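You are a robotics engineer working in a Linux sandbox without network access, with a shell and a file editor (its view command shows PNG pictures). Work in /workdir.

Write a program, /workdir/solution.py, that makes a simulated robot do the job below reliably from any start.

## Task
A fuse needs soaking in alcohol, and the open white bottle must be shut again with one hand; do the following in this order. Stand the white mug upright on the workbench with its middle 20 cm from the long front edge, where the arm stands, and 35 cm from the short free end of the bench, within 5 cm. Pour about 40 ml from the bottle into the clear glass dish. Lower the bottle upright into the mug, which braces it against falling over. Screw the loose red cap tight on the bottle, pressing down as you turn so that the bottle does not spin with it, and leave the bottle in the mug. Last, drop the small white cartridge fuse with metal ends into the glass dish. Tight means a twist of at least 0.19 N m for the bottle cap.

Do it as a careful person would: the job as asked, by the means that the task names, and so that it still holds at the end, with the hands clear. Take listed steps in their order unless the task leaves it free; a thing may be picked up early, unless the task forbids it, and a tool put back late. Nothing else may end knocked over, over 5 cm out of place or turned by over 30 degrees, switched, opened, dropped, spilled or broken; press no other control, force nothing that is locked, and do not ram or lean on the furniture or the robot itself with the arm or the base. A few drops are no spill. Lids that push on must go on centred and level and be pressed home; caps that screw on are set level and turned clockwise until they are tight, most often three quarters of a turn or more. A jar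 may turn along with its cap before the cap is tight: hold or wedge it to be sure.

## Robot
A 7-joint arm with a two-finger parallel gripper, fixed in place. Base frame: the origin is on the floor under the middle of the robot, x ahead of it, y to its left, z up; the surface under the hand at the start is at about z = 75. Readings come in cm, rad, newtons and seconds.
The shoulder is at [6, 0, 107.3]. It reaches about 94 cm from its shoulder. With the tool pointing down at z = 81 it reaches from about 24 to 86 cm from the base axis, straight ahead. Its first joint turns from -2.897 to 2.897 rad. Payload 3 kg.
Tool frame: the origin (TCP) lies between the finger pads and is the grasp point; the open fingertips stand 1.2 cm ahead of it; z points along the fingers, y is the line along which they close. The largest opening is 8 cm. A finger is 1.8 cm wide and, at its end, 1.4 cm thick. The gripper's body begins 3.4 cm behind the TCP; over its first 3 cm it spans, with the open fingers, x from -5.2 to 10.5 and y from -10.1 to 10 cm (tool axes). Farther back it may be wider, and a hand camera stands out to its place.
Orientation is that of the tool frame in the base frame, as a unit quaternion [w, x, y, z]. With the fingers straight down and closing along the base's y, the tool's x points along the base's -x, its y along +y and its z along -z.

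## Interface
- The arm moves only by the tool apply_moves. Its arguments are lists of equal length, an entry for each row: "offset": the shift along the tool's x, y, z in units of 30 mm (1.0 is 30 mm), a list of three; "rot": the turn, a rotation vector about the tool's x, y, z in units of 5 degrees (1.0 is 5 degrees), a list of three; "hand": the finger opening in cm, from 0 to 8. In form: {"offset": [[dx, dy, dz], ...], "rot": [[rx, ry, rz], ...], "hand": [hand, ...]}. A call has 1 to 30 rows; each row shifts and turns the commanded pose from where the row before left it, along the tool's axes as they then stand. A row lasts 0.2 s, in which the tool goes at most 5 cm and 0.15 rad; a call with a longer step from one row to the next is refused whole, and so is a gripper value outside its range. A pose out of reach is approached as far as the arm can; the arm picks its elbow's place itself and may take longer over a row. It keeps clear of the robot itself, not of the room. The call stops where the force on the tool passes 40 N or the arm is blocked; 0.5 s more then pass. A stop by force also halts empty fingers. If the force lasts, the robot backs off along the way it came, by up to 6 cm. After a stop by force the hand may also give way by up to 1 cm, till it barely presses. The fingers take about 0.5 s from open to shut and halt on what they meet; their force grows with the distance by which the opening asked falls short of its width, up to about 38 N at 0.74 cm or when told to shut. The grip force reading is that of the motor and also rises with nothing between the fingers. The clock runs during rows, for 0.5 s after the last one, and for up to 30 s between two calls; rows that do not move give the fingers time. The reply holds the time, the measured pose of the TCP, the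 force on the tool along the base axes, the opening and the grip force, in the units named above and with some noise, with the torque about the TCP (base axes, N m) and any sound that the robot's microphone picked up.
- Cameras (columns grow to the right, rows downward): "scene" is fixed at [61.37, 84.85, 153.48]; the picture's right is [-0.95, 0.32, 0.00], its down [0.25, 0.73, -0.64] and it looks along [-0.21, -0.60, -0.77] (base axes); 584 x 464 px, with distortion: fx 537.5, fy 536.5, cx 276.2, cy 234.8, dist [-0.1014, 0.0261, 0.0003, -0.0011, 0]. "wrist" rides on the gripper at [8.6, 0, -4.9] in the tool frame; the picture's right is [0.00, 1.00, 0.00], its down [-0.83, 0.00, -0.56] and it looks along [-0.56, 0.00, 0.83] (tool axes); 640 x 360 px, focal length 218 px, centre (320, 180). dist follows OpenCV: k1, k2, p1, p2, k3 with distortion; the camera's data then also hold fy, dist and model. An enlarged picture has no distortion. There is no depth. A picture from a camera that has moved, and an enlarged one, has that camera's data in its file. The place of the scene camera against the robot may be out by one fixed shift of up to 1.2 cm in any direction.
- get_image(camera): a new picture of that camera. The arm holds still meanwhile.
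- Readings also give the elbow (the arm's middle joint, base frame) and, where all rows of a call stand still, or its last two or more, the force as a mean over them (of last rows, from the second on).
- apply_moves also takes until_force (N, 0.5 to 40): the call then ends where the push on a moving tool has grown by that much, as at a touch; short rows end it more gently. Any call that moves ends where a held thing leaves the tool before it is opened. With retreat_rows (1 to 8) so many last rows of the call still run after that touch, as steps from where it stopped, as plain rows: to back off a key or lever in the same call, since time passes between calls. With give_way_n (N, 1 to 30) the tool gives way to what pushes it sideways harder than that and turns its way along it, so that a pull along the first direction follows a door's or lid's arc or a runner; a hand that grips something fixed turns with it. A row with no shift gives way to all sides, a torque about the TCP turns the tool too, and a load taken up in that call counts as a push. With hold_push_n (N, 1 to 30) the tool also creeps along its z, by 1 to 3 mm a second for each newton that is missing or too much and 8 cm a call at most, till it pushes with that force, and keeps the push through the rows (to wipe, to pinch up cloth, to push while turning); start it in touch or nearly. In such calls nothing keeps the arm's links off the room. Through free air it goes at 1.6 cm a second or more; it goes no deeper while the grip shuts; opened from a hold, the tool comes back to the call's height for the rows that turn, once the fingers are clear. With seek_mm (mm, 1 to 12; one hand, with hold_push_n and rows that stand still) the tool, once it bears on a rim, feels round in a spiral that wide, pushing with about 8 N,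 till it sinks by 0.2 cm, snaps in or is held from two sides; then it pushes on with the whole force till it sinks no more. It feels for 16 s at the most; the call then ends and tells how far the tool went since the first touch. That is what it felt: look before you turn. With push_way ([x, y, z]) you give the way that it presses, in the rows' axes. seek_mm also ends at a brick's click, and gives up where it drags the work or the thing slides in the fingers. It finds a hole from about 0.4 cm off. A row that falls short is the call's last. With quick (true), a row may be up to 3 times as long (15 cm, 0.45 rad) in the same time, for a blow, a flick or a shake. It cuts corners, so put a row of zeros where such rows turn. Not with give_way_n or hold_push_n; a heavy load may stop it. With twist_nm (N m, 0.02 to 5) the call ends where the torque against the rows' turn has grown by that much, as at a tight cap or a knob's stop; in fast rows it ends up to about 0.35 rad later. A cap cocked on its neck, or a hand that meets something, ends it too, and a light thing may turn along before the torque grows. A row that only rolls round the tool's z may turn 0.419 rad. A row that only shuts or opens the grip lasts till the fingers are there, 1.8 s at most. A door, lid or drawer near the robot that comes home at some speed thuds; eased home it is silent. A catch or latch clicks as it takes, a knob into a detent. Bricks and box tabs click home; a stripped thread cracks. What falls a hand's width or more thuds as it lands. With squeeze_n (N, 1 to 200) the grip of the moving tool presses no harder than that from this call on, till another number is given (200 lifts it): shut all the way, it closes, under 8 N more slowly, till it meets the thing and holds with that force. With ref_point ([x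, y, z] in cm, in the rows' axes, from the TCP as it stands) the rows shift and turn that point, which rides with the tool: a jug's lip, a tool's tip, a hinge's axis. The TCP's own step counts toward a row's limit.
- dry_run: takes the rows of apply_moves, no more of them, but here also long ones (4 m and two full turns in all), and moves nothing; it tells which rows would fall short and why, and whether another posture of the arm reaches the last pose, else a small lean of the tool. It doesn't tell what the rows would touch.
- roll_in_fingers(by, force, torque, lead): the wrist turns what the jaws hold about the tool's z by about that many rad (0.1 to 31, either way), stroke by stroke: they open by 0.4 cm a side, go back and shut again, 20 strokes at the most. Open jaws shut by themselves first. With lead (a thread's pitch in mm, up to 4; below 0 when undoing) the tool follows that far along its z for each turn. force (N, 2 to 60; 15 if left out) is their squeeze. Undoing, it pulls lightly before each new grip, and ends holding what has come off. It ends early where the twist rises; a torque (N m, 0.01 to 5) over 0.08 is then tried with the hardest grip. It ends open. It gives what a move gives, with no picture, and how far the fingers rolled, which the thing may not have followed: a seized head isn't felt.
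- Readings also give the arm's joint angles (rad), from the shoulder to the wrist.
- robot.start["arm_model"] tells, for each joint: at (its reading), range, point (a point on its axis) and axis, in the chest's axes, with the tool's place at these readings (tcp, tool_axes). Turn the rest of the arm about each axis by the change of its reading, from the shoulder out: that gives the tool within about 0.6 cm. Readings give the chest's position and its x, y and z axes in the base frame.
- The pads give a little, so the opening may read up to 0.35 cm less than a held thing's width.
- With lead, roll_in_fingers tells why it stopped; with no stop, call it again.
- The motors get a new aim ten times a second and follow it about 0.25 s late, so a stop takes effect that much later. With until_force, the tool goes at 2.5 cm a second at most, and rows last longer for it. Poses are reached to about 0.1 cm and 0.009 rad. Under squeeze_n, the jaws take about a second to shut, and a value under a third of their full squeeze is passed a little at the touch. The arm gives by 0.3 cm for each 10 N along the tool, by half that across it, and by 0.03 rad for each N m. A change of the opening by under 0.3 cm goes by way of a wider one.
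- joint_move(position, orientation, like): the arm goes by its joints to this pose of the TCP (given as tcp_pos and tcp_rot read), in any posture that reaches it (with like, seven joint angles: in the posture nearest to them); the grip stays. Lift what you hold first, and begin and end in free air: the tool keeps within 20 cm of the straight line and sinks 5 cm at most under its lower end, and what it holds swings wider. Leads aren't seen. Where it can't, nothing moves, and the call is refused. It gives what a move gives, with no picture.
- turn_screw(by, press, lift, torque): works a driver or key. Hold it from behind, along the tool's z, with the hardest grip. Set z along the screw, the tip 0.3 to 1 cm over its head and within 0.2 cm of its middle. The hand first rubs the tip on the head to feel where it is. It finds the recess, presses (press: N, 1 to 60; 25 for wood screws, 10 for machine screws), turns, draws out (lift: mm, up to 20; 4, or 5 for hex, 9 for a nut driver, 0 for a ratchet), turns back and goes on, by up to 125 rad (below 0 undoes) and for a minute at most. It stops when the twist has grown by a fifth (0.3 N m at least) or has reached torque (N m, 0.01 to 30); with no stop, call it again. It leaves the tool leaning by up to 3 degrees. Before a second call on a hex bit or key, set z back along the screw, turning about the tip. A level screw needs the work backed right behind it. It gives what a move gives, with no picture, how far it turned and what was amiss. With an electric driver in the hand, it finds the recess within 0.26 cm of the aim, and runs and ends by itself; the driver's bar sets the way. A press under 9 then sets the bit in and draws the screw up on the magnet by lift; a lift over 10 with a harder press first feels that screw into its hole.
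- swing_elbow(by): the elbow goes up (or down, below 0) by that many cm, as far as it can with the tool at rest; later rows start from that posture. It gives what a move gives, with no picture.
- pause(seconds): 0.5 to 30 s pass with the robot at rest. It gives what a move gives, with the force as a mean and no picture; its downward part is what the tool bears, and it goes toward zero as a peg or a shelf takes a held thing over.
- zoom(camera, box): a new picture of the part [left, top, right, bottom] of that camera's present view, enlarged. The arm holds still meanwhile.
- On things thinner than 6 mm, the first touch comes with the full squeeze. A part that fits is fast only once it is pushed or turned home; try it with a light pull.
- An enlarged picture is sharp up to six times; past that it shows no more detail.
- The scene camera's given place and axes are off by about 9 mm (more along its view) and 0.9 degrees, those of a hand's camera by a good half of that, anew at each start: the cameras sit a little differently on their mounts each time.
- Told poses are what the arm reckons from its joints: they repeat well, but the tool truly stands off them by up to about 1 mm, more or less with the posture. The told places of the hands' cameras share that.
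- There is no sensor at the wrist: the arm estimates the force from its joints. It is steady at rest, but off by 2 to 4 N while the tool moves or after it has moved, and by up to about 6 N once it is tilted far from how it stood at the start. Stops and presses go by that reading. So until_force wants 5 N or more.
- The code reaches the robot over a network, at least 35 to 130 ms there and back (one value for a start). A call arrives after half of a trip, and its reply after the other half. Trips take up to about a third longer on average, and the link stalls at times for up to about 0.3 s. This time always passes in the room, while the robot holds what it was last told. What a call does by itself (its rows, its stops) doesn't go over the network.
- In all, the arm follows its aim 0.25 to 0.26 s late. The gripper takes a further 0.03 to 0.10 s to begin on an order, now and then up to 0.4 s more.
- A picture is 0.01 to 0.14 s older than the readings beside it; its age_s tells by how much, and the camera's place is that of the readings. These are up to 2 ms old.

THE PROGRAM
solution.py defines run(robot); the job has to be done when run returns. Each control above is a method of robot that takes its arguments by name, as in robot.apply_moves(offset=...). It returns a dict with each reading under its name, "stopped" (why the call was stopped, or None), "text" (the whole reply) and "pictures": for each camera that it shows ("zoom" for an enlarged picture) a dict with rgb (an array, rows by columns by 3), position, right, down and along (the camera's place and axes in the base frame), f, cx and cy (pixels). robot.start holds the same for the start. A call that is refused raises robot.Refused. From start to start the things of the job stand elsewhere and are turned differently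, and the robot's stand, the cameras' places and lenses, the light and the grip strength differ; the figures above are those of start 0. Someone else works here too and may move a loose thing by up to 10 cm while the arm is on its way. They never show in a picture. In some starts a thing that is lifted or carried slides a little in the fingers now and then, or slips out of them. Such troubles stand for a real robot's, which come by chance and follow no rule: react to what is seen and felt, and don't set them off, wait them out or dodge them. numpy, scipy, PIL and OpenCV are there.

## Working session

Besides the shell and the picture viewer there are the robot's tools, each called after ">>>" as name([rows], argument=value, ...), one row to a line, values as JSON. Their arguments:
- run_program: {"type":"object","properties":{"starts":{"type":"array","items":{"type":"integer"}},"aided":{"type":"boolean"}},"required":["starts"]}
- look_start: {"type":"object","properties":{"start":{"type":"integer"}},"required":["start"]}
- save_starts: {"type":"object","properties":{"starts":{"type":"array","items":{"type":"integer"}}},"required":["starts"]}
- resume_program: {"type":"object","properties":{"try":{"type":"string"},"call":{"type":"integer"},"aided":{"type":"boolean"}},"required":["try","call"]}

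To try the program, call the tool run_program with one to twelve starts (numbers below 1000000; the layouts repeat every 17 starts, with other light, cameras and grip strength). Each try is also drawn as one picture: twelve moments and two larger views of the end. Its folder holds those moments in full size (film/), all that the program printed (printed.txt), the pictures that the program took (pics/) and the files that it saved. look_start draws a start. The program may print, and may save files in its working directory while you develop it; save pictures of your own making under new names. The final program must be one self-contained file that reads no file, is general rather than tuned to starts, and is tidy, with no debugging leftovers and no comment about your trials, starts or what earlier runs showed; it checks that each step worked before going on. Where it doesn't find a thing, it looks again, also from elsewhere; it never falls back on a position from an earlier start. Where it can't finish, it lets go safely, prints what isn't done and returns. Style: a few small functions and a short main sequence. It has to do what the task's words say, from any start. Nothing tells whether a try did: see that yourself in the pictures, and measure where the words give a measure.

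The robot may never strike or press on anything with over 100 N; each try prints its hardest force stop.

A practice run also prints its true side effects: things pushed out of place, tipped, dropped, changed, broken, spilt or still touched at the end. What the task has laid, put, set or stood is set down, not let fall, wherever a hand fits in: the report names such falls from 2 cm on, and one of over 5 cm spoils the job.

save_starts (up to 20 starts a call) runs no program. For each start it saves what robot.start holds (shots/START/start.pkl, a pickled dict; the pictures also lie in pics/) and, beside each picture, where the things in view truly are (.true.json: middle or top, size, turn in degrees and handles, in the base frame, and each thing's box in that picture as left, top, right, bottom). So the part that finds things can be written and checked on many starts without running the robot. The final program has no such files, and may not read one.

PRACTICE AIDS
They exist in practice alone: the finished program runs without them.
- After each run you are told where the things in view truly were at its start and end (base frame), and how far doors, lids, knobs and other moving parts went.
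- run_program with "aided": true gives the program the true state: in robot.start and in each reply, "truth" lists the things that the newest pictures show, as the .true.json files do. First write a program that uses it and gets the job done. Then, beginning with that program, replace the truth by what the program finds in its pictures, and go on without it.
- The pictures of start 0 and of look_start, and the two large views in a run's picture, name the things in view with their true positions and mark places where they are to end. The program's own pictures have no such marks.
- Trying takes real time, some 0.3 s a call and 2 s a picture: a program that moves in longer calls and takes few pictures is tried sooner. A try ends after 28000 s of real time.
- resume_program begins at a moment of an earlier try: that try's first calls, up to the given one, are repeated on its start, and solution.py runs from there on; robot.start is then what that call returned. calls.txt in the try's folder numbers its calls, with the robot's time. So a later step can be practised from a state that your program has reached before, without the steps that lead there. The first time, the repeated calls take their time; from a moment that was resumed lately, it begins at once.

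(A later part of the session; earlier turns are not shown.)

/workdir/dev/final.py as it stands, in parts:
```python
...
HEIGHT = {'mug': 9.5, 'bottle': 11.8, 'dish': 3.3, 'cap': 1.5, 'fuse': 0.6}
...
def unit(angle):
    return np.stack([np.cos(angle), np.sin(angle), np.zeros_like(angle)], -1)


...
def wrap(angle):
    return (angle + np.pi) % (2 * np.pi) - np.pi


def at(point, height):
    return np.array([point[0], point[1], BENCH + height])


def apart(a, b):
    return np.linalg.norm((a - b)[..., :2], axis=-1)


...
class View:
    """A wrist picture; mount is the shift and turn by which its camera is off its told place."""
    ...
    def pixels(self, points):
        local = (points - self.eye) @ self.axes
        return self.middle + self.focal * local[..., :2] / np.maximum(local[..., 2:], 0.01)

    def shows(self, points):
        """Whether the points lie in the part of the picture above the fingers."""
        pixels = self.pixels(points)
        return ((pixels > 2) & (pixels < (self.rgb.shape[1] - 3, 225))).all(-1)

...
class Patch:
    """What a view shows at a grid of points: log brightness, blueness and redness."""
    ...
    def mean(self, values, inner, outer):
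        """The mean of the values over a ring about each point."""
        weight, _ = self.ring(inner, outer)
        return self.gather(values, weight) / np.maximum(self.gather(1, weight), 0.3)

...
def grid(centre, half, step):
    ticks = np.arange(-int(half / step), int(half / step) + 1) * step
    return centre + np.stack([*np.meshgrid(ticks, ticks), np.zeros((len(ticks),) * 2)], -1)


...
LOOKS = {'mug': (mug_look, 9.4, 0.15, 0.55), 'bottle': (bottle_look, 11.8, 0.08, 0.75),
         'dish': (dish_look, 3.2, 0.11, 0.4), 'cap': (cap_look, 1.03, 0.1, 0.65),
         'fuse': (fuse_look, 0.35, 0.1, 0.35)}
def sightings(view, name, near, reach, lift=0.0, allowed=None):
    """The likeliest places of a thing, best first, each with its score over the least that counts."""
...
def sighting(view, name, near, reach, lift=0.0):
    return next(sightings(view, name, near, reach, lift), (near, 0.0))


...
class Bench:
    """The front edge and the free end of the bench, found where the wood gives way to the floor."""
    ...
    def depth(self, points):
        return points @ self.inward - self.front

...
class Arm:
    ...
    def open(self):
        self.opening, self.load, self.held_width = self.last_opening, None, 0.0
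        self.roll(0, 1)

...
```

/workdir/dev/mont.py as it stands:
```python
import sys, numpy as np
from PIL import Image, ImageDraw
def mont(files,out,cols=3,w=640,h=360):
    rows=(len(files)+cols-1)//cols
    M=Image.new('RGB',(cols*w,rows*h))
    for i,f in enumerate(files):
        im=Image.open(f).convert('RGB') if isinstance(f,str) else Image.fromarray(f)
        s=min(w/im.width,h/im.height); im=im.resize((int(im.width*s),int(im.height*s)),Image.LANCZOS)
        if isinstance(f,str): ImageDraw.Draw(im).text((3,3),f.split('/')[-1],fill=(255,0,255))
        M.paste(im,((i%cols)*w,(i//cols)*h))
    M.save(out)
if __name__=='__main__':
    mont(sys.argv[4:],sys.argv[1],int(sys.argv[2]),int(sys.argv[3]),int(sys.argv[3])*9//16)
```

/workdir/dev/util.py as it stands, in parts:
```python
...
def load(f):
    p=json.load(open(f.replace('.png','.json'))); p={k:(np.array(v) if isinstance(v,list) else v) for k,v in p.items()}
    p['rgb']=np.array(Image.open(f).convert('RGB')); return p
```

View /tmp/m.png

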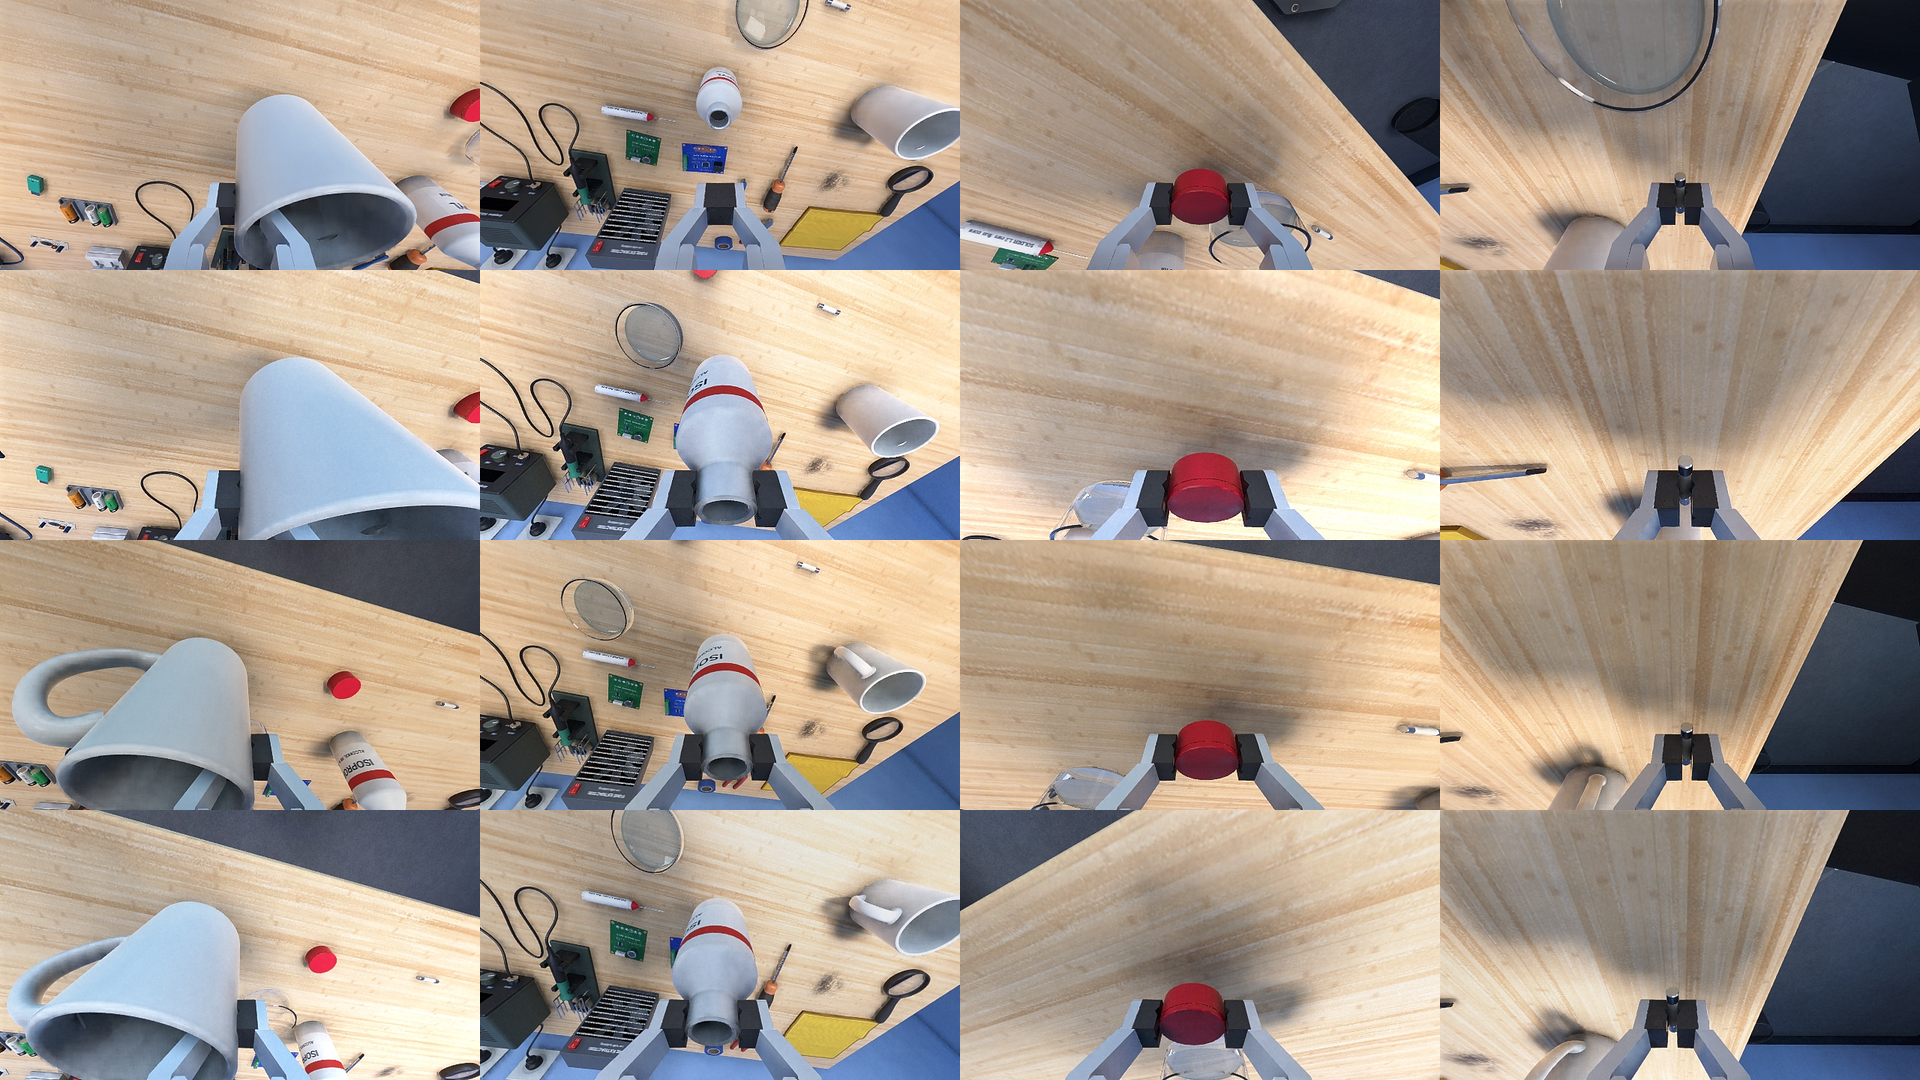

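```bash
cd /workdir; cat > dev/t6.py <<'E'
import pickle,glob,sys,numpy as np
sys.path.insert(0,'dev')
from final import *
np.set_printoptions(precision=2,suppress=True,linewidth=200)
M=pickle.load(open('dev/mounts.pkl','rb'))
for r in sorted(glob.glob('runs/013_*')):
    D=pickle.load(open(r+'/data.pkl','rb')); m=M[r.split('start')[1]]
    for d in D:
        if d['tag'] in('near1.0_mug','held_mug','held_mug2','held_neck','held_neck2'):
            name='mug' if 'mug' in d['tag'] else 'bottle'
            T=d['T']['mug' if name=='mug' else 'alcohol bottle']; c=np.array(T['centre'])
            if name=='mug': c=c-1.9*unit(np.radians(T['yaw']))
            lift=c[2]-(79.75 if name=='mug' else 80.9)
            v=View(d['pic'],m); L=lift+np.arange(-4,1.5,0.2)
            S=[sighting(v,name,c,1.6,l) for l in L]; sc=np.array([s[1] for s in S]); k=sc.argmax()
            print(r[5:],d['tag'],'depth %.1f tilt %d'%(75+lift+HEIGHT[name]-d['p'][2],T['tilt']),'dz %.1f'%(L[k]-lift),'dxy',(S[k][0]-c)[:2],'score %.2f'%sc[k],'at -2:%.2f -1:%.2f 0:%.2f +1:%.2f'%(sc[10],sc[15],sc[20],sc[25]))
E
python3 dev/t6.py
```

```text
013_start1 near1.0_mug depth 1.7 tilt 0 dz 0.4 dxy [ 0.02 -0.19] score 1.21 at -2:0.09 -1:0.34 0:0.91 +1:0.73
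013_start1 held_mug depth 1.6 tilt 2 dz 0.2 dxy [0.02 0.26] score 1.13 at -2:0.25 -1:0.49 0:0.97 +1:0.85
013_start1 held_mug2 depth 1.7 tilt 1 dz 0.2 dxy [0.12 0.19] score 1.33 at -2:0.24 -1:0.50 0:1.02 +1:0.76
013_start1 held_neck depth -9.8 tilt 0 dz 0.0 dxy [0.06 0.  ] score 1.28 at -2:0.99 -1:1.24 0:1.28 +1:1.18
013_start1 held_neck2 depth -9.7 tilt 0 dz -3.6 dxy [-1.46 -0.26] score 0.14 at -2:0.09 -1:0.00 0:0.00 +1:0.00
013_start13 near1.0_mug depth 1.6 tilt 0 dz -0.2 dxy [0.16 1.13] score 0.73 at -2:0.03 -1:0.26 0:0.60 +1:0.00
013_start13 held_mug depth 1.5 tilt 2 dz -0.2 dxy [0.14 0.86] score 0.64 at -2:0.08 -1:0.22 0:0.56 +1:0.00
013_start13 held_mug2 depth 1.5 tilt 1 dz -0.4 dxy [-0.08  1.46] score 0.75 at -2:0.11 -1:0.23 0:0.60 +1:0.00
013_start13 held_neck depth 0.3 tilt 0 dz -0.2 dxy [0.17 0.42] score 1.04 at -2:0.01 -1:0.20 0:0.96 +1:0.18
013_start13 held_neck2 depth 0.2 tilt 0 dz 0.0 dxy [0.08 0.05] score 0.90 at -2:0.04 -1:0.17 0:0.90 +1:0.15
013_start14 near1.0_mug depth 1.7 tilt 0 dz 0.2 dxy [ 0.   -0.21] score 1.17 at -2:0.00 -1:0.37 0:1.05 +1:0.37
013_start14 held_mug depth 1.5 tilt 2 dz 0.0 dxy [ 0.49 -0.05] score 1.15 at -2:0.00 -1:0.35 0:1.15 +1:0.37
013_start14 held_mug2 depth 1.5 tilt 1 dz 0.0 dxy [ 0.39 -0.09] score 1.18 at -2:0.02 -1:0.38 0:1.18 +1:0.64
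013_start14 held_neck depth 0.2 tilt 0 dz 0.0 dxy [0.12 0.12] score 1.02 at -2:0.02 -1:0.18 0:1.02 +1:0.23
013_start14 held_neck2 depth 0.1 tilt 0 dz -0.2 dxy [0.3 0.5] score 1.03 at -2:0.06 -1:0.22 0:1.02 +1:0.26
013_start3 near1.0_mug depth 1.7 tilt 0 dz 0.2 dxy [-0.01 -0.34] score 1.23 at -2:0.00 -1:0.36 0:1.08 +1:0.37
013_start3 held_mug depth 1.4 tilt 2 dz 0.2 dxy [ 0.12 -0.1 ] score 1.11 at -2:0.04 -1:0.31 0:1.10 +1:0.47
013_start3 held_mug2 depth 1.5 tilt 1 dz -0.4 dxy [ 1.34 -0.07] score 1.17 at -2:0.12 -1:0.36 0:1.16 +1:0.52
013_start3 held_neck depth 0.2 tilt 0 dz 0.0 dxy [ 0.11 -0.05] score 1.03 at -2:0.06 -1:0.49 0:1.03 +1:0.31
013_start3 held_neck2 depth 0.3 tilt 1 dz -0.2 dxy [0.19 0.2 ] score 0.90 at -2:0.10 -1:0.49 0:0.80 +1:0.14
013_start4 near1.0_mug depth 1.7 tilt 0 dz 0.4 dxy [-0.3  -0.14] score 1.13 at -2:0.07 -1:0.38 0:0.84 +1:0.46
013_start4 held_mug depth 1.5 tilt 2 dz 0.2 dxy [ 0.17 -0.08] score 0.98 at -2:0.16 -1:0.50 0:0.96 +1:0.68
013_start4 held_mug2 depth 1.6 tilt 1 dz 0.2 dxy [0.09 0.1 ] score 1.03 at -2:0.27 -1:0.50 0:0.96 +1:0.54
013_start4 held_neck depth 0.3 tilt 0 dz -0.2 dxy [0.2  0.29] score 1.11 at -2:0.07 -1:0.45 0:1.08 +1:0.37
013_start4 held_neck2 depth 0.3 tilt 0 dz -0.2 dxy [0.07 0.32] score 1.11 at -2:0.00 -1:0.51 0:1.06 +1:0.39
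013_start4 held_neck depth 0.3 tilt 0 dz -0.2 dxy [0.25 0.36] score 1.12 at -2:0.05 -1:0.59 0:1.07 +1:0.40
013_start4 held_neck2 depth 0.3 tilt 0 dz -0.2 dxy [0.16 0.3 ] score 1.03 at -2:0.06 -1:0.54 0:0.90 +1:0.30
013_start5 near1.0_mug depth 1.6 tilt 0 dz 0.2 dxy [0.13 0.  ] score 1.20 at -2:0.20 -1:0.46 0:0.97 +1:0.55
013_start5 held_mug depth 1.5 tilt 2 dz -0.2 dxy [-0.28  0.85] score 1.07 at -2:0.25 -1:0.57 0:1.03 +1:0.85
013_start5 held_mug2 depth 1.5 tilt 3 dz 0.0 dxy [0.26 0.83] score 1.14 at -2:0.24 -1:0.34 0:1.14 +1:0.67
013_start5 held_neck depth 0.3 tilt 0 dz -0.2 dxy [0.18 0.36] score 1.03 at -2:0.01 -1:0.66 0:0.99 +1:0.53
013_start5 held_neck2 depth 0.3 tilt 0 dz -0.2 dxy [0.18 0.32] score 1.02 at -2:0.06 -1:0.51 0:0.98 +1:0.36
013_start6 near1.0_mug depth 1.7 tilt 0 dz 0.4 dxy [-0.42 -0.15] score 1.18 at -2:0.19 -1:0.48 0:0.88 +1:0.54
013_start6 held_mug depth 1.5 tilt 2 dz 0.2 dxy [-0.21  0.16] score 1.18 at -2:0.21 -1:0.55 0:1.07 +1:0.71
013_start6 held_mug2 depth 1.6 tilt 2 dz 0.2 dxy [-0.05  0.16] score 1.18 at -2:0.29 -1:0.59 0:1.03 +1:0.63
013_start6 held_neck depth 0.3 tilt 1 dz -0.2 dxy [0.15 0.14] score 1.23 at -2:0.13 -1:0.61 0:1.13 +1:0.47
013_start6 held_neck2 depth 0.3 tilt 0 dz -0.2 dxy [0.12 0.17] score 1.18 at -2:0.07 -1:0.63 0:1.11 +1:0.29
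013_start6 held_neck depth 0.2 tilt 0 dz -0.2 dxy [0.31 0.14] score 1.02 at -2:0.04 -1:0.68 0:0.96 +1:0.35
013_start6 held_neck2 depth 0.2 tilt 0 dz -0.2 dxy [0.12 0.13] score 0.88 at -2:0.03 -1:0.65 0:0.79 +1:0.30
013_start7 near1.0_mug depth 1.7 tilt 0 dz 0.4 dxy [-0.28 -0.43] score 1.38 at -2:0.02 -1:0.30 0:1.05 +1:0.66
013_start7 held_mug depth 1.5 tilt 2 dz 0.2 dxy [ 0.05 -0.27] score 1.20 at -2:0.00 -1:0.43 0:1.05 +1:0.56
013_start7 held_mug2 depth 1.4 tilt 1 dz 0.2 dxy [ 0.   -0.13] score 1.35 at -2:0.13 -1:0.53 0:1.13 +1:0.63
013_start7 held_neck depth 0.3 tilt 0 dz -0.2 dxy [0.07 0.29] score 1.15 at -2:0.08 -1:0.40 0:1.07 +1:0.30
013_start7 held_neck2 depth 0.3 tilt 0 dz -0.2 dxy [0.14 0.27] score 1.14 at -2:0.03 -1:0.44 0:1.13 +1:0.30
013_start7 held_neck depth 0.3 tilt 0 dz -0.2 dxy [0.19 0.26] score 0.93 at -2:0.05 -1:0.64 0:0.90 +1:0.32
013_start7 held_neck2 depth 0.3 tilt 0 dz -0.2 dxy [0.15 0.29] score 0.88 at -2:0.07 -1:0.59 0:0.82 +1:0.26
013_start8 near1.0_mug depth 1.6 tilt 0 dz 0.4 dxy [-0.45 -0.18] score 1.38 at -2:0.02 -1:0.23 0:1.14 +1:0.58
013_start8 held_mug depth 1.5 tilt 2 dz 0.2 dxy [-0.08 -0.18] score 1.37 at -2:0.05 -1:0.48 0:1.18 +1:0.85
013_start8 held_mug2 depth 1.6 tilt 2 dz 0.2 dxy [-0.16 -0.02] score 1.23 at -2:0.14 -1:0.43 0:1.22 +1:0.41
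013_start8 held_neck depth 0.3 tilt 1 dz -0.2 dxy [0.21 0.5 ] score 1.05 at -2:0.04 -1:0.20 0:1.00 +1:0.29
013_start8 held_neck2 depth 0.3 tilt 0 dz -0.2 dxy [0.25 0.45] score 1.01 at -2:0.13 -1:0.20 0:0.98 +1:0.32
013_start9 near1.0_mug depth 1.6 tilt 0 dz 0.2 dxy [-0.14 -0.  ] score 1.32 at -2:0.00 -1:0.32 0:1.20 +1:0.63
013_start9 held_mug depth 1.6 tilt 2 dz 0.2 dxy [-0.09  0.11] score 1.28 at -2:0.03 -1:0.26 0:1.14 +1:0.57
013_start9 held_mug2 depth 1.5 tilt 1 dz 0.2 dxy [0.01 0.17] score 1.43 at -2:0.08 -1:0.49 0:1.21 +1:0.66
013_start9 held_neck depth 0.3 tilt 1 dz -0.2 dxy [0.14 0.26] score 1.13 at -2:0.04 -1:0.57 0:1.08 +1:0.28
013_start9 held_neck2 depth 0.3 tilt 0 dz -0.2 dxy [0.21 0.3 ] score 1.03 at -2:0.12 -1:0.52 0:1.00 +1:0.26
```

```bash
cd /workdir; cat > dev/t7.py <<'E'
import pickle,glob,sys,numpy as np
sys.path.insert(0,'dev')
import final as F
from final import *
from multiprocessing import Pool
np.set_printoptions(precision=2,suppress=True,linewidth=200)
N={'mug':'mug','bottle':'alcohol bottle','dish':'glass dish','cap':'bottle cap','fuse':'cartridge fuse'}
def true(T,n):
    t=T.get(N[n])
    if t is None: return None
    p=np.array(t['centre'],float)
    return p-1.9*unit(np.radians(t['yaw'])) if n=='mug' else p
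names=sys.argv[1].split(',')
def job(r):
    D=pickle.load(open(r+'/data.pkl','rb')); out=[]
    if not isinstance(D,dict) or D['mount'] is None: return out
    m=D['mount']; P=D['pics']
    try: bench=Bench([View(p['pic'],m) for p in P if p['tag']=='start' or p['tag'] in('survey','survey/look_down')])
    except Exception as e: return out
    for p in P:
        if not p['tag'].endswith('find/look_down'): continue
        v=View(p['pic'],m)
        for n in names:
            t=true(p['T'],n)
            if t is None: continue
            lift=0
            if n=='bottle' and t[2]>81.3: lift=.7
            if n=='cap' and t[2]>80: lift=11.6
            if n=='bottle' and true(p['T'],'cap')[2]>80: continue
            if n=='mug' and true(p['T'],'bottle')[2]>81.3: continue
            g=list(itertools.islice(sightings(v,n,at(p['p'],0),35,lift,lambda q: abs(bench.depth(q)-20)<21),4))
            tr=[s for q,s in g if apart(q,t)<1.5]; fa=[(s,q) for q,s in g if apart(q,t)>=1.5]
            out.append((r[5:],p['n'],n,bool(v.shows(at(t,HEIGHT[n]+lift))),tr[0] if tr else 0,fa[0][0] if fa else 0,fa[0][1][:2] if fa else 0,float(bench.depth(fa[0][1])) if fa else 0,float(bench.depth(t))))
    return out
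R=sum(Pool(6).map(job,sorted(glob.glob('runs/01[6]_*')+glob.glob('runs/02*'))),[])
for n in names:
    S=[x for x in R if x[2]==n]
    print(n,len(S),'true depth %.0f..%.0f'%(min(x[8] for x in S),max(x[8] for x in S)))
    print('  weakest true',[(x[0],x[1],round(float(x[4]),2),round(float(x[5]),2)) for x in sorted([x for x in S if x[3]],key=lambda x:x[4]-x[5])[:8]])
    print('  strongest false',[(x[0],x[1],round(float(x[5]),2),round(x[7])) for x in sorted(S,key=lambda x:-x[5])[:8]])
    print('  pct true',np.percentile([x[4] for x in S if x[3]],[0,5,25,50]),'false',np.percentile([x[5] for x in S],[50,75,95,100]))
E
nproc; time python3 dev/t7.py mug,bottle,dish,cap,fuse
```

```text
2
Still running in the background as job /tmp/bash_jobs.1000/bda7cb43ed2b (pid 4459).
```

```bash
top -bn1 | head -15; cat /tmp/bash_jobs.1000/bda7cb43ed2b/stderr | tail; free -g
```

```text
top - 22:08:02 up  6:46,  0 users,  load average: 11.02, 10.02, 5.61
Tasks: 89 total, 6 running, 83 sleep, 0 d-sleep, 0 stopped, 0 zombie
%Cpu(s): 91.1 us,  8.9 sy,  0.0 ni,  0.0 id,  0.0 wa,  0.0 hi,  0.0 si,  0.0 st 
MiB Mem :   3984.7 total,   2114.1 free,   1245.9 used,    855.3 buff/cache     
MiB Swap:      0.0 total,      0.0 free,      0.0 used.   2738.8 avail Mem 

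  PID USER      PR  NI    VIRT    RES    SHR S  %CPU  %MEM     TIME+ COMMAND
 4468 agent     20   0  645248 183988  22096 R  50.1   4.5   3:14.25 python3.13
 4466 agent     20   0  754196 292684  22112 R  45.6   7.2   3:14.67 python3.13
 4471 agent     20   0  665692 204600  22112 R  36.4   5.0   3:12.41 python3.13
 4467 agent     20   0  670540 209956  22096 R  31.9   5.1   3:12.71 python3.13
 4470 agent     20   0  660896 200052  22112 R  22.8   4.9   3:13.67 python3.13
  441 root      20   0   40372  24960   5556 S   4.6   0.6   1:17.78 python3.13
    1 root      10 -10   66200  13884  10128 S   0.0   0.3   1:24.19 process_a+
    2 root      20   0       0      0      0 S   0.0   0.0   0:00.00 kthreadd
               total        used        free      shared  buff/cache   available
Mem:               3           1           2           0           0           2
Swap:              0           0           0
```

```bash
kill -- -$(cat /tmp/bash_jobs.1000/bda7cb43ed2b/pid); cd /workdir; cat > dev/mk.py <<'E'
import pickle,glob,sys,numpy as np
sys.path.insert(0,'dev')
from final import *
out=[]
for r in sorted(glob.glob('runs/01[6]_*')+glob.glob('runs/02*')):
    D=pickle.load(open(r+'/data.pkl','rb'))
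    if not isinstance(D,dict) or D['mount'] is None: continue
    m=D['mount']; P=D['pics']
    if not P[1]['T']: continue
    b=Bench([View(p['pic'],m) for p in P if p['tag']=='start' or p['tag'] in('survey','survey/look_down')]); b.views=None
    L=[p for p in P if p['tag'].endswith('find/look_down')][:14]
    Z=[p for p in P if ('fuse' in p['tag'] or p['tag'].startswith('survey/find')) and not p['tag'].endswith('look_down')][:30]
    out.append(dict(r=r[5:],m=m,bench=b,L=L,Z=Z)); print(r,len(L),len(Z),flush=True)
pickle.dump(out,open('/tmp/set.pkl','wb'))
E
export OMP_NUM_THREADS=1 OPENBLAS_NUM_THREADS=1; time timeout 500 python3 dev/mk.py
```

```text
runs/016_start1 9 14
runs/016_start10 14 14
runs/016_start11 10 15
runs/016_start13 10 14
runs/016_start15 14 14
runs/016_start5 10 15
runs/020_start15 12 14
runs/020_start16 14 15
runs/020_start2 12 14
runs/020_start4 13 14
runs/020_start6 11 16
runs/020_start8 11 15
runs/021_start12 10 14
runs/021_start14 9 14
runs/021_start16 14 15
runs/021_start3 10 14
runs/021_start6 14 22
runs/021_start7 14 6
runs/021_start9 12 18
real	0m9.456s
user	0m7.050s
sys	0m2.234s
```

```bash
cd /workdir; cat > dev/t7.py <<'E'
import pickle,glob,sys,numpy as np
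sys.path.insert(0,'dev')
import final as F
from final import *
from multiprocessing import Pool
cv2.setNumThreads(1)
np.set_printoptions(precision=2,suppress=True,linewidth=200)
N={'mug':'mug','bottle':'alcohol bottle','dish':'glass dish','cap':'bottle cap','fuse':'cartridge fuse'}
def true(T,n):
    t=T.get(N[n])
    if t is None: return None
    p=np.array(t['centre'],float)
    return p-1.9*unit(np.radians(t['yaw'])) if n=='mug' else p
SET=pickle.load(open('/tmp/set.pkl','rb'))
def job(i):
    D=SET[i]; out=[]; m=D['m']; bench=D['bench']
    for p in D['L'][::2]:
        v=View(p['pic'],m)
        for n in names:
            t=true(p['T'],n)
            if t is None or p['T'][N['bottle']]['tilt']>30: continue
            lift=0
            if n=='bottle' and t[2]>81.3: lift=.7
            if n=='cap' and t[2]>80: lift=11.6
            if n=='bottle' and true(p['T'],'cap')[2]>80: continue
            if n=='mug' and true(p['T'],'bottle')[2]>81.3: continue
            g=list(itertools.islice(sightings(v,n,at(p['p'],0),35,lift,lambda q: abs(bench.depth(q)-20)<21),3))
            tr=[s for q,s in g if apart(q,t)<1.5]; fa=[(s,q) for q,s in g if apart(q,t)>=1.5]
            out.append((D['r'],p['n'],n,bool(v.shows(at(t,HEIGHT[n]+lift))),tr[0] if tr else 0,fa[0][0] if fa else 0,fa[0][1][:2] if fa else 0,float(bench.depth(fa[0][1])) if fa else 0,float(bench.depth(t))))
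    return out
if __name__=='__main__':
  names=sys.argv[1].split(',')
  R=sum(Pool(2).map(job,range(len(SET))),[])
  pickle.dump(R,open('/tmp/R.pkl','wb'))
  for n in names:
    S=[x for x in R if x[2]==n]
    print(n,len(S),'true depth %.0f..%.0f'%(min(x[8] for x in S),max(x[8] for x in S)))
    print('  weakest true',[(x[0],x[1],round(float(x[4]),2),round(float(x[5]),2)) for x in sorted([x for x in S if x[3]],key=lambda x:x[4]-x[5])[:8]])
    print('  strongest false',[(x[0],x[1],round(float(x[5]),2),round(x[7])) for x in sorted(S,key=lambda x:-x[5])[:8]])
    print('  pct true',np.percentile([x[4] for x in S if x[3]],[0,5,25,50]),'false',np.percentile([x[5] for x in S],[50,75,95,100]))
E
export OMP_NUM_THREADS=1 OPENBLAS_NUM_THREADS=1; time timeout 560 python3 dev/t7.py mug,bottle,dish,cap,fuse
```

```text
mug 72 true depth 5..21
  weakest true [('021_start16', 12, 0.0, 0.89), ('020_start16', 12, 0.0, 0.88), ('020_start4', 51, 0.0, 0.86), ('021_start9', 12, 0.0, 0.71), ('021_start3', 107, 1.48, 1.01), ('020_start6', 63, 1.33, 0.84), ('020_start6', 145, 1.32, 0.82), ('021_start6', 44, 1.41, 0.85)]
  strongest false [('021_start3', 107, 1.01, -1), ('021_start7', 12, 0.92, 31), ('020_start4', 130, 0.91, 31), ('020_start2', 12, 0.9, 32), ('020_start4', 150, 0.9, 31), ('020_start4', 12, 0.89, 32), ('021_start16', 12, 0.89, 31), ('021_start12', 12, 0.89, 32)]
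  pct true [0.   0.73 1.48 1.56] false [0.8  0.85 0.9  1.01]
bottle 89 true depth 9..30
  weakest true [('016_start10', 21, 0.0, 0.61), ('020_start6', 23, 0.0, 0.58), ('020_start4', 21, 0.0, 0.5), ('016_start11', 22, 0.0, 0.5), ('021_start12', 21, 0.0, 0.48), ('021_start12', 151, 1.23, 0.92), ('021_start12', 125, 1.28, 0.9), ('021_start7', 12, 1.25, 0.7)]
  strongest false [('021_start12', 151, 0.92, 15), ('021_start12', 125, 0.9, 16), ('016_start15', 149, 0.7, 31), ('021_start7', 12, 0.7, 31), ('016_start15', 117, 0.69, 31), ('020_start16', 173, 0.68, 31), ('016_start5', 12, 0.67, 18), ('021_start16', 21, 0.66, 30)]
  pct true [0.   0.   1.24 1.25] false [0.54 0.6  0.68 0.92]
dish 109 true depth 5..23
  weakest true [('021_start12', 151, 0.0, 1.59), ('020_start16', 264, 0.0, 1.55), ('020_start16', 238, 0.0, 1.52), ('021_start16', 222, 0.0, 1.51), ('016_start15', 111, 0.0, 1.51), ('020_start16', 291, 0.0, 1.48), ('021_start12', 178, 0.0, 1.43), ('020_start2', 207, 0.0, 1.42)]
  strongest false [('020_start8', 135, 1.59, 24), ('021_start12', 151, 1.59, 23), ('020_start16', 264, 1.55, 33), ('021_start16', 149, 1.53, 33), ('021_start16', 169, 1.53, 33), ('020_start16', 238, 1.52, 33), ('021_start16', 222, 1.51, 33), ('016_start10', 171, 1.51, 22)]
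  pct true [0.   0.   1.53 1.71] false [0.97 1.34 1.52 1.59]
cap 109 true depth 9..22
  weakest true [('021_start16', 169, 1.54, 0.69), ('021_start16', 149, 1.54, 0.65), ('021_start16', 195, 1.54, 0.62), ('021_start16', 21, 1.4, 0.41), ('020_start16', 21, 1.42, 0.38), ('020_start4', 51, 1.47, 0.35), ('016_start5', 22, 1.49, 0.37), ('021_start9', 23, 1.47, 0.34)]
  strongest false [('021_start16', 169, 0.69, 11), ('021_start16', 149, 0.65, 11), ('021_start16', 195, 0.62, 11), ('021_start16', 21, 0.41, 28), ('021_start9', 41, 0.39, 31), ('020_start16', 21, 0.38, 28), ('016_start13', 21, 0.37, 21), ('016_start5', 22, 0.37, 32)]
  pct true [1.4  1.43 1.49 1.51] false [0.19 0.24 0.38 0.69]
fuse 109 true depth 9..10
  weakest true [('020_start4', 176, 0.0, 3.22), ('020_start4', 229, 0.0, 2.93), ('020_start15', 151, 0.0, 2.59), ('020_start8', 162, 0.0, 2.31), ('021_start14', 135, 0.0, 2.26), ('021_start9', 12, 0.0, 2.24), ('020_start8', 12, 0.0, 2.17), ('020_start4', 150, 0.0, 2.1)]
  strongest false [('020_start4', 176, 3.22, 36), ('021_start3', 133, 3.22, 41), ('021_start3', 160, 3.14, 41), ('021_start3', 107, 3.07, 41), ('020_start4', 229, 2.93, 36), ('016_start11', 148, 2.79, 41), ('020_start15', 151, 2.59, 37), ('020_start8', 109, 2.35, 41)]
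  pct true [0.   0.   0.   1.07] false [1.74 1.96 2.71 3.22]
real	4m3.841s
user	7m24.551s
sys	0m17.607s
```

```bash
cd /workdir; cat > dev/t8.py <<'E'
import sys; sys.path.insert(0,'dev')
from t7 import *
from mont import mont
R=pickle.load(open('/tmp/R.pkl','rb')); n=sys.argv[1]; ims=[]
S=[x for x in R if x[2]==n]
def crop(x,pt):
    D=[d for d in SET if d['r']==x[0]][0]; p=[p for p in D['L'] if p['n']==x[1]][0]; v=View(p['pic'],D['m'])
    if pt is None: pt=true(p['T'],n)
    c=v.pixels(at(pt,LOOKS[n][1])); h=45 if n!='fuse' else 30
    im=cv2.getRectSubPix(v.rgb,(2*h,2*h),tuple(map(float,c))); im=cv2.resize(im,(200,200),interpolation=cv2.INTER_CUBIC)
    return im,apart(at(pt,0),p['p'])
for x in sorted(S,key=lambda x:-x[5])[:60:2]:
    im,d=crop(x,x[6]); cv2.putText(im,'F %.2f d%d'%(x[5],x[7]),(2,14),0,.5,(255,0,255),2); ims.append(im)
for x in sorted([x for x in S if x[3]],key=lambda x:x[4])[:20]:
    im,d=crop(x,None); cv2.putText(im,'T %.2f r%d'%(x[4],d),(2,14),0,.5,(0,0,255),2); ims.append(im)
mont(ims,'/tmp/m_%s.png'%n,10,180,180)
E
python3 dev/t8.py dish; python3 dev/t8.py fuse
```

```text
(no output)
```

View /tmp/m_dish.png

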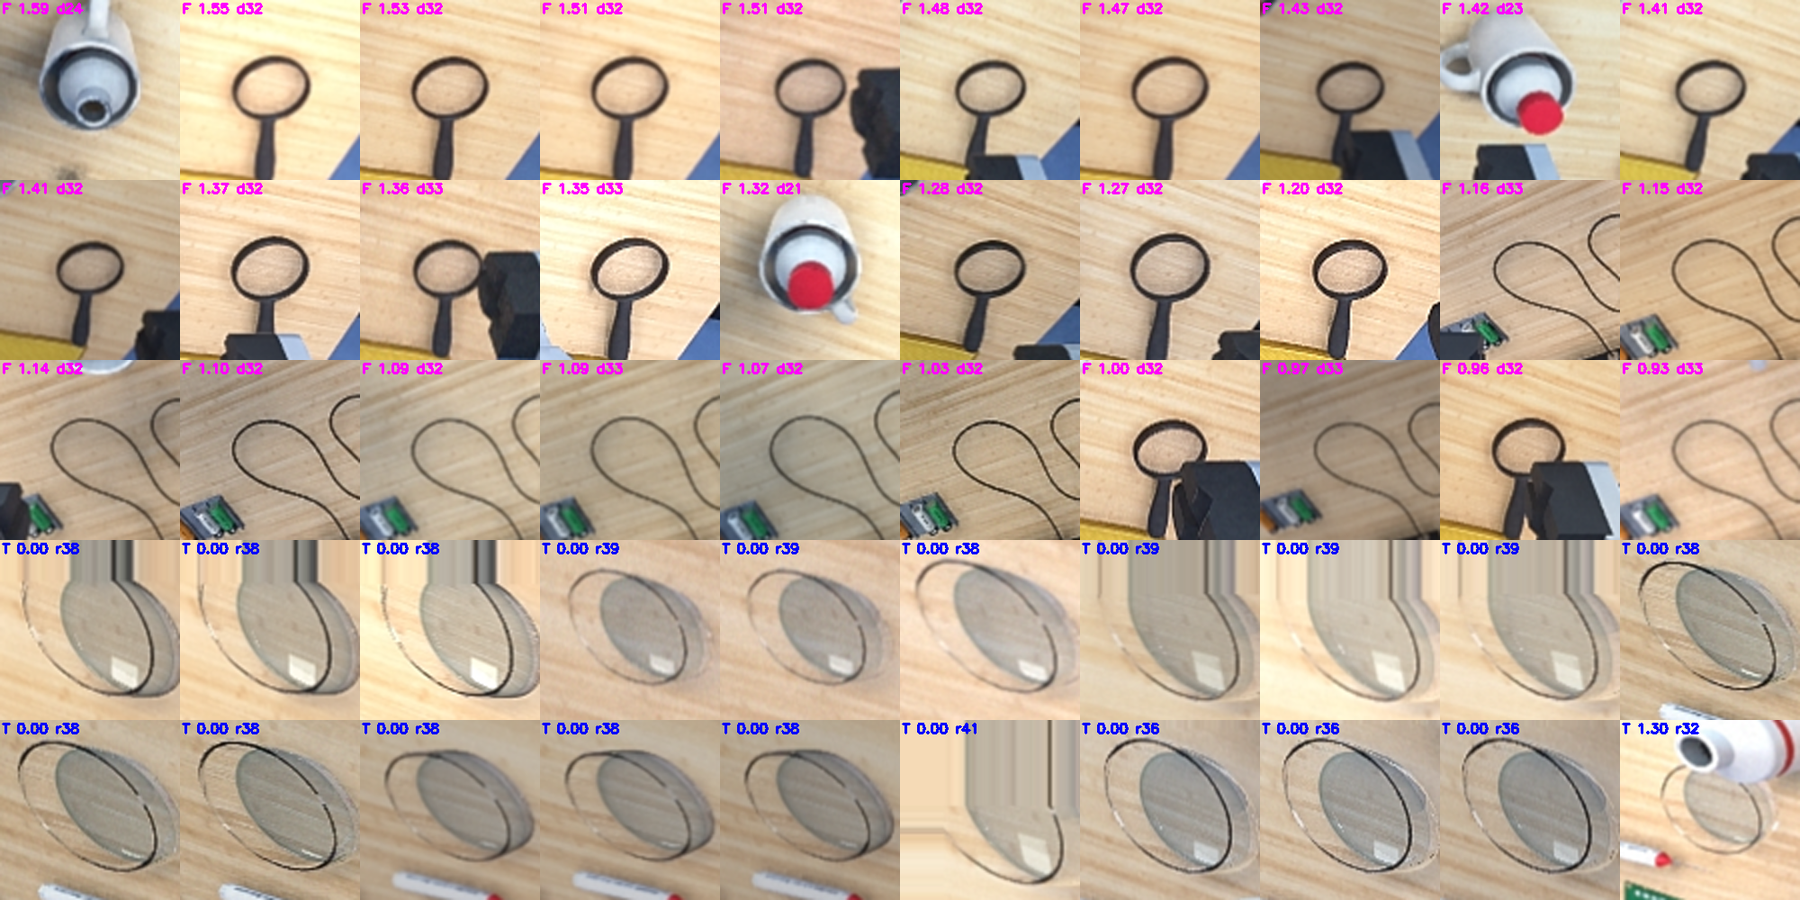

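View /tmp/m_fuse.png

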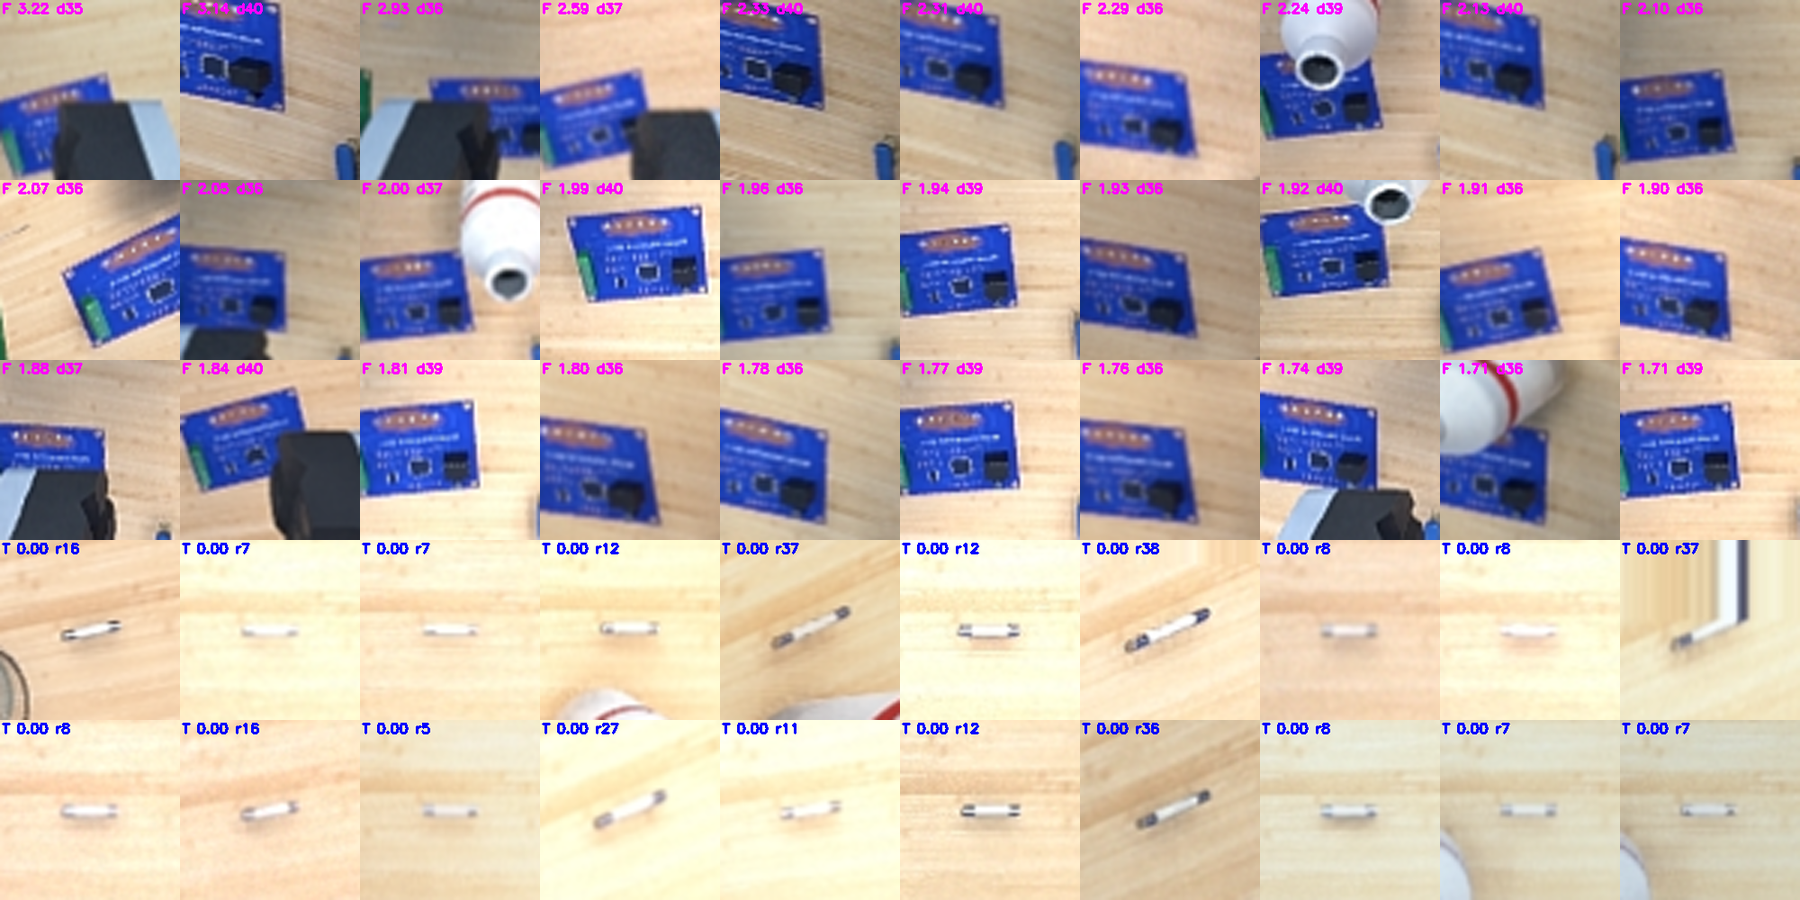

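```bash
cd /workdir; cat > dev/t9.py <<'E'
import sys; sys.path.insert(0,'dev')
from t7 import *
R=pickle.load(open('/tmp/R.pkl','rb')); n='dish'
S=[x for x in R if x[2]==n]
def feat(v,pt):
    pt,sc=sighting(v,'dish',at(pt,0),1.5)
    P=Patch(v,grid(at(pt,3.2),7,0.11)); c=len(P.light)//2
    lin=np.exp(P.light)-20
    k=np.ones((13,13)); cl=cv2.morphologyEx(lin,cv2.MORPH_CLOSE,k)
    ink=1-lin/cl
    pts=grid(np.zeros(3),7,.11); r=np.hypot(pts[...,0],pts[...,1]); a=np.arctan2(pts[...,1],pts[...,0])
    sect=[ink[(r>3.6)&(r<4.6)&(np.abs(wrap(a-b))<.27)].mean() for b in np.arange(12)*np.pi/6]
    return [sc,P.mean(ink,3.6,4.6)[c,c],min(sect),P.mean(P.light,0,3)[c,c]-P.mean(P.light,4.8,6)[c,c],P.mean(P.blue,0,3)[c,c]-P.mean(P.blue,4.8,6)[c,c]]
G={'true wide':[],'true zoom':[],'magn':[],'cable':[],'mug':[]}
for x in S:
    D=[d for d in SET if d['r']==x[0]][0]; p=[p for p in D['L'] if p['n']==x[1]][0]; v=View(p['pic'],D['m'])
    if x[4]>0: G['true wide'].append(feat(v,true(p['T'],n)))
    if x[5]>0.85:
        q=at(x[6],0); al=q@D['bench'].along; g=true(p['T'],'mug')
        G['mug' if apart(q,g)<9 else 'magn' if al>10 else 'cable'].append(feat(v,q))
for D in SET:
    for p in D['Z']:
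        v=View(p['pic'],D['m']); t=true(p['T'],'dish')
        if 'pick_out' in p['tag'] and np.linalg.norm(v.pixels(at(t,3.2))-v.middle*0-[v.rgb.shape[1]/2,v.rgb.shape[0]/2])<60: G['true zoom'].append(feat(v,t))
for k,f in G.items():
    print(k,len(f)); print(np.percentile(f,[0,10,50,90,100],axis=0).T)
print([(D['r'],round(float(D['bench'].depth(true(D['L'][0]['T'],'dish'))))) for D in SET])
E
export OMP_NUM_THREADS=1 OPENBLAS_NUM_THREADS=1; time python3 dev/t9.py
```

```text
true wide 87
[[ 1.27  1.55  1.74  1.97  2.05]
 [ 0.07  0.1   0.14  0.17  0.23]
 [ 0.01  0.06  0.09  0.14  0.18]
 [-0.15 -0.13 -0.04  0.    0.2 ]
 [-0.03  0.01  0.06  0.16  0.2 ]]
true zoom 44
[[ 1.72  1.81  2.02  2.19  2.23]
 [ 0.14  0.17  0.19  0.22  0.25]
 [ 0.1   0.11  0.15  0.18  0.2 ]
 [-0.15 -0.13 -0.09 -0.01  0.19]
 [-0.02  0.04  0.12  0.21  0.21]]
magn 34
[[ 0.87  1.09  1.41  1.49  1.54]
 [ 0.3   0.31  0.35  0.41  0.42]
 [ 0.04  0.1   0.18  0.23  0.24]
 [-0.05 -0.03 -0.01  0.12  0.2 ]
 [-0.04 -0.02  0.02  0.05  0.05]]
cable 17
[[0.89 0.96 1.08 1.14 1.15]
 [0.11 0.12 0.13 0.19 0.21]
 [0.01 0.01 0.01 0.02 0.02]
 [0.02 0.03 0.05 0.06 0.08]
 [0.   0.   0.01 0.02 0.02]]
mug 10
[[ 0.95  1.02  1.3   1.59  1.6 ]
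 [ 0.3   0.31  0.34  0.4   0.41]
 [ 0.01  0.01  0.04  0.29  0.33]
 [-0.24 -0.24 -0.12 -0.07 -0.04]
 [-0.21 -0.1   0.07  0.29  0.29]]
[('016_start1', 12), ('016_start10', 23), ('016_start11', 14), ('016_start13', 20), ('016_start15', 15), ('016_start5', 18), ('020_start15', 15), ('020_start16', 12), ('020_start2', 22), ('020_start4', 5), ('020_start6', 23), ('020_start8', 22), ('021_start12', 22), ('021_start14', 22), ('021_start16', 12), ('021_start3', 20), ('021_start6', 23), ('021_start7', 20), ('021_start9', 13)]
real	0m7.558s
user	0m7.256s
sys	0m0.280s
```

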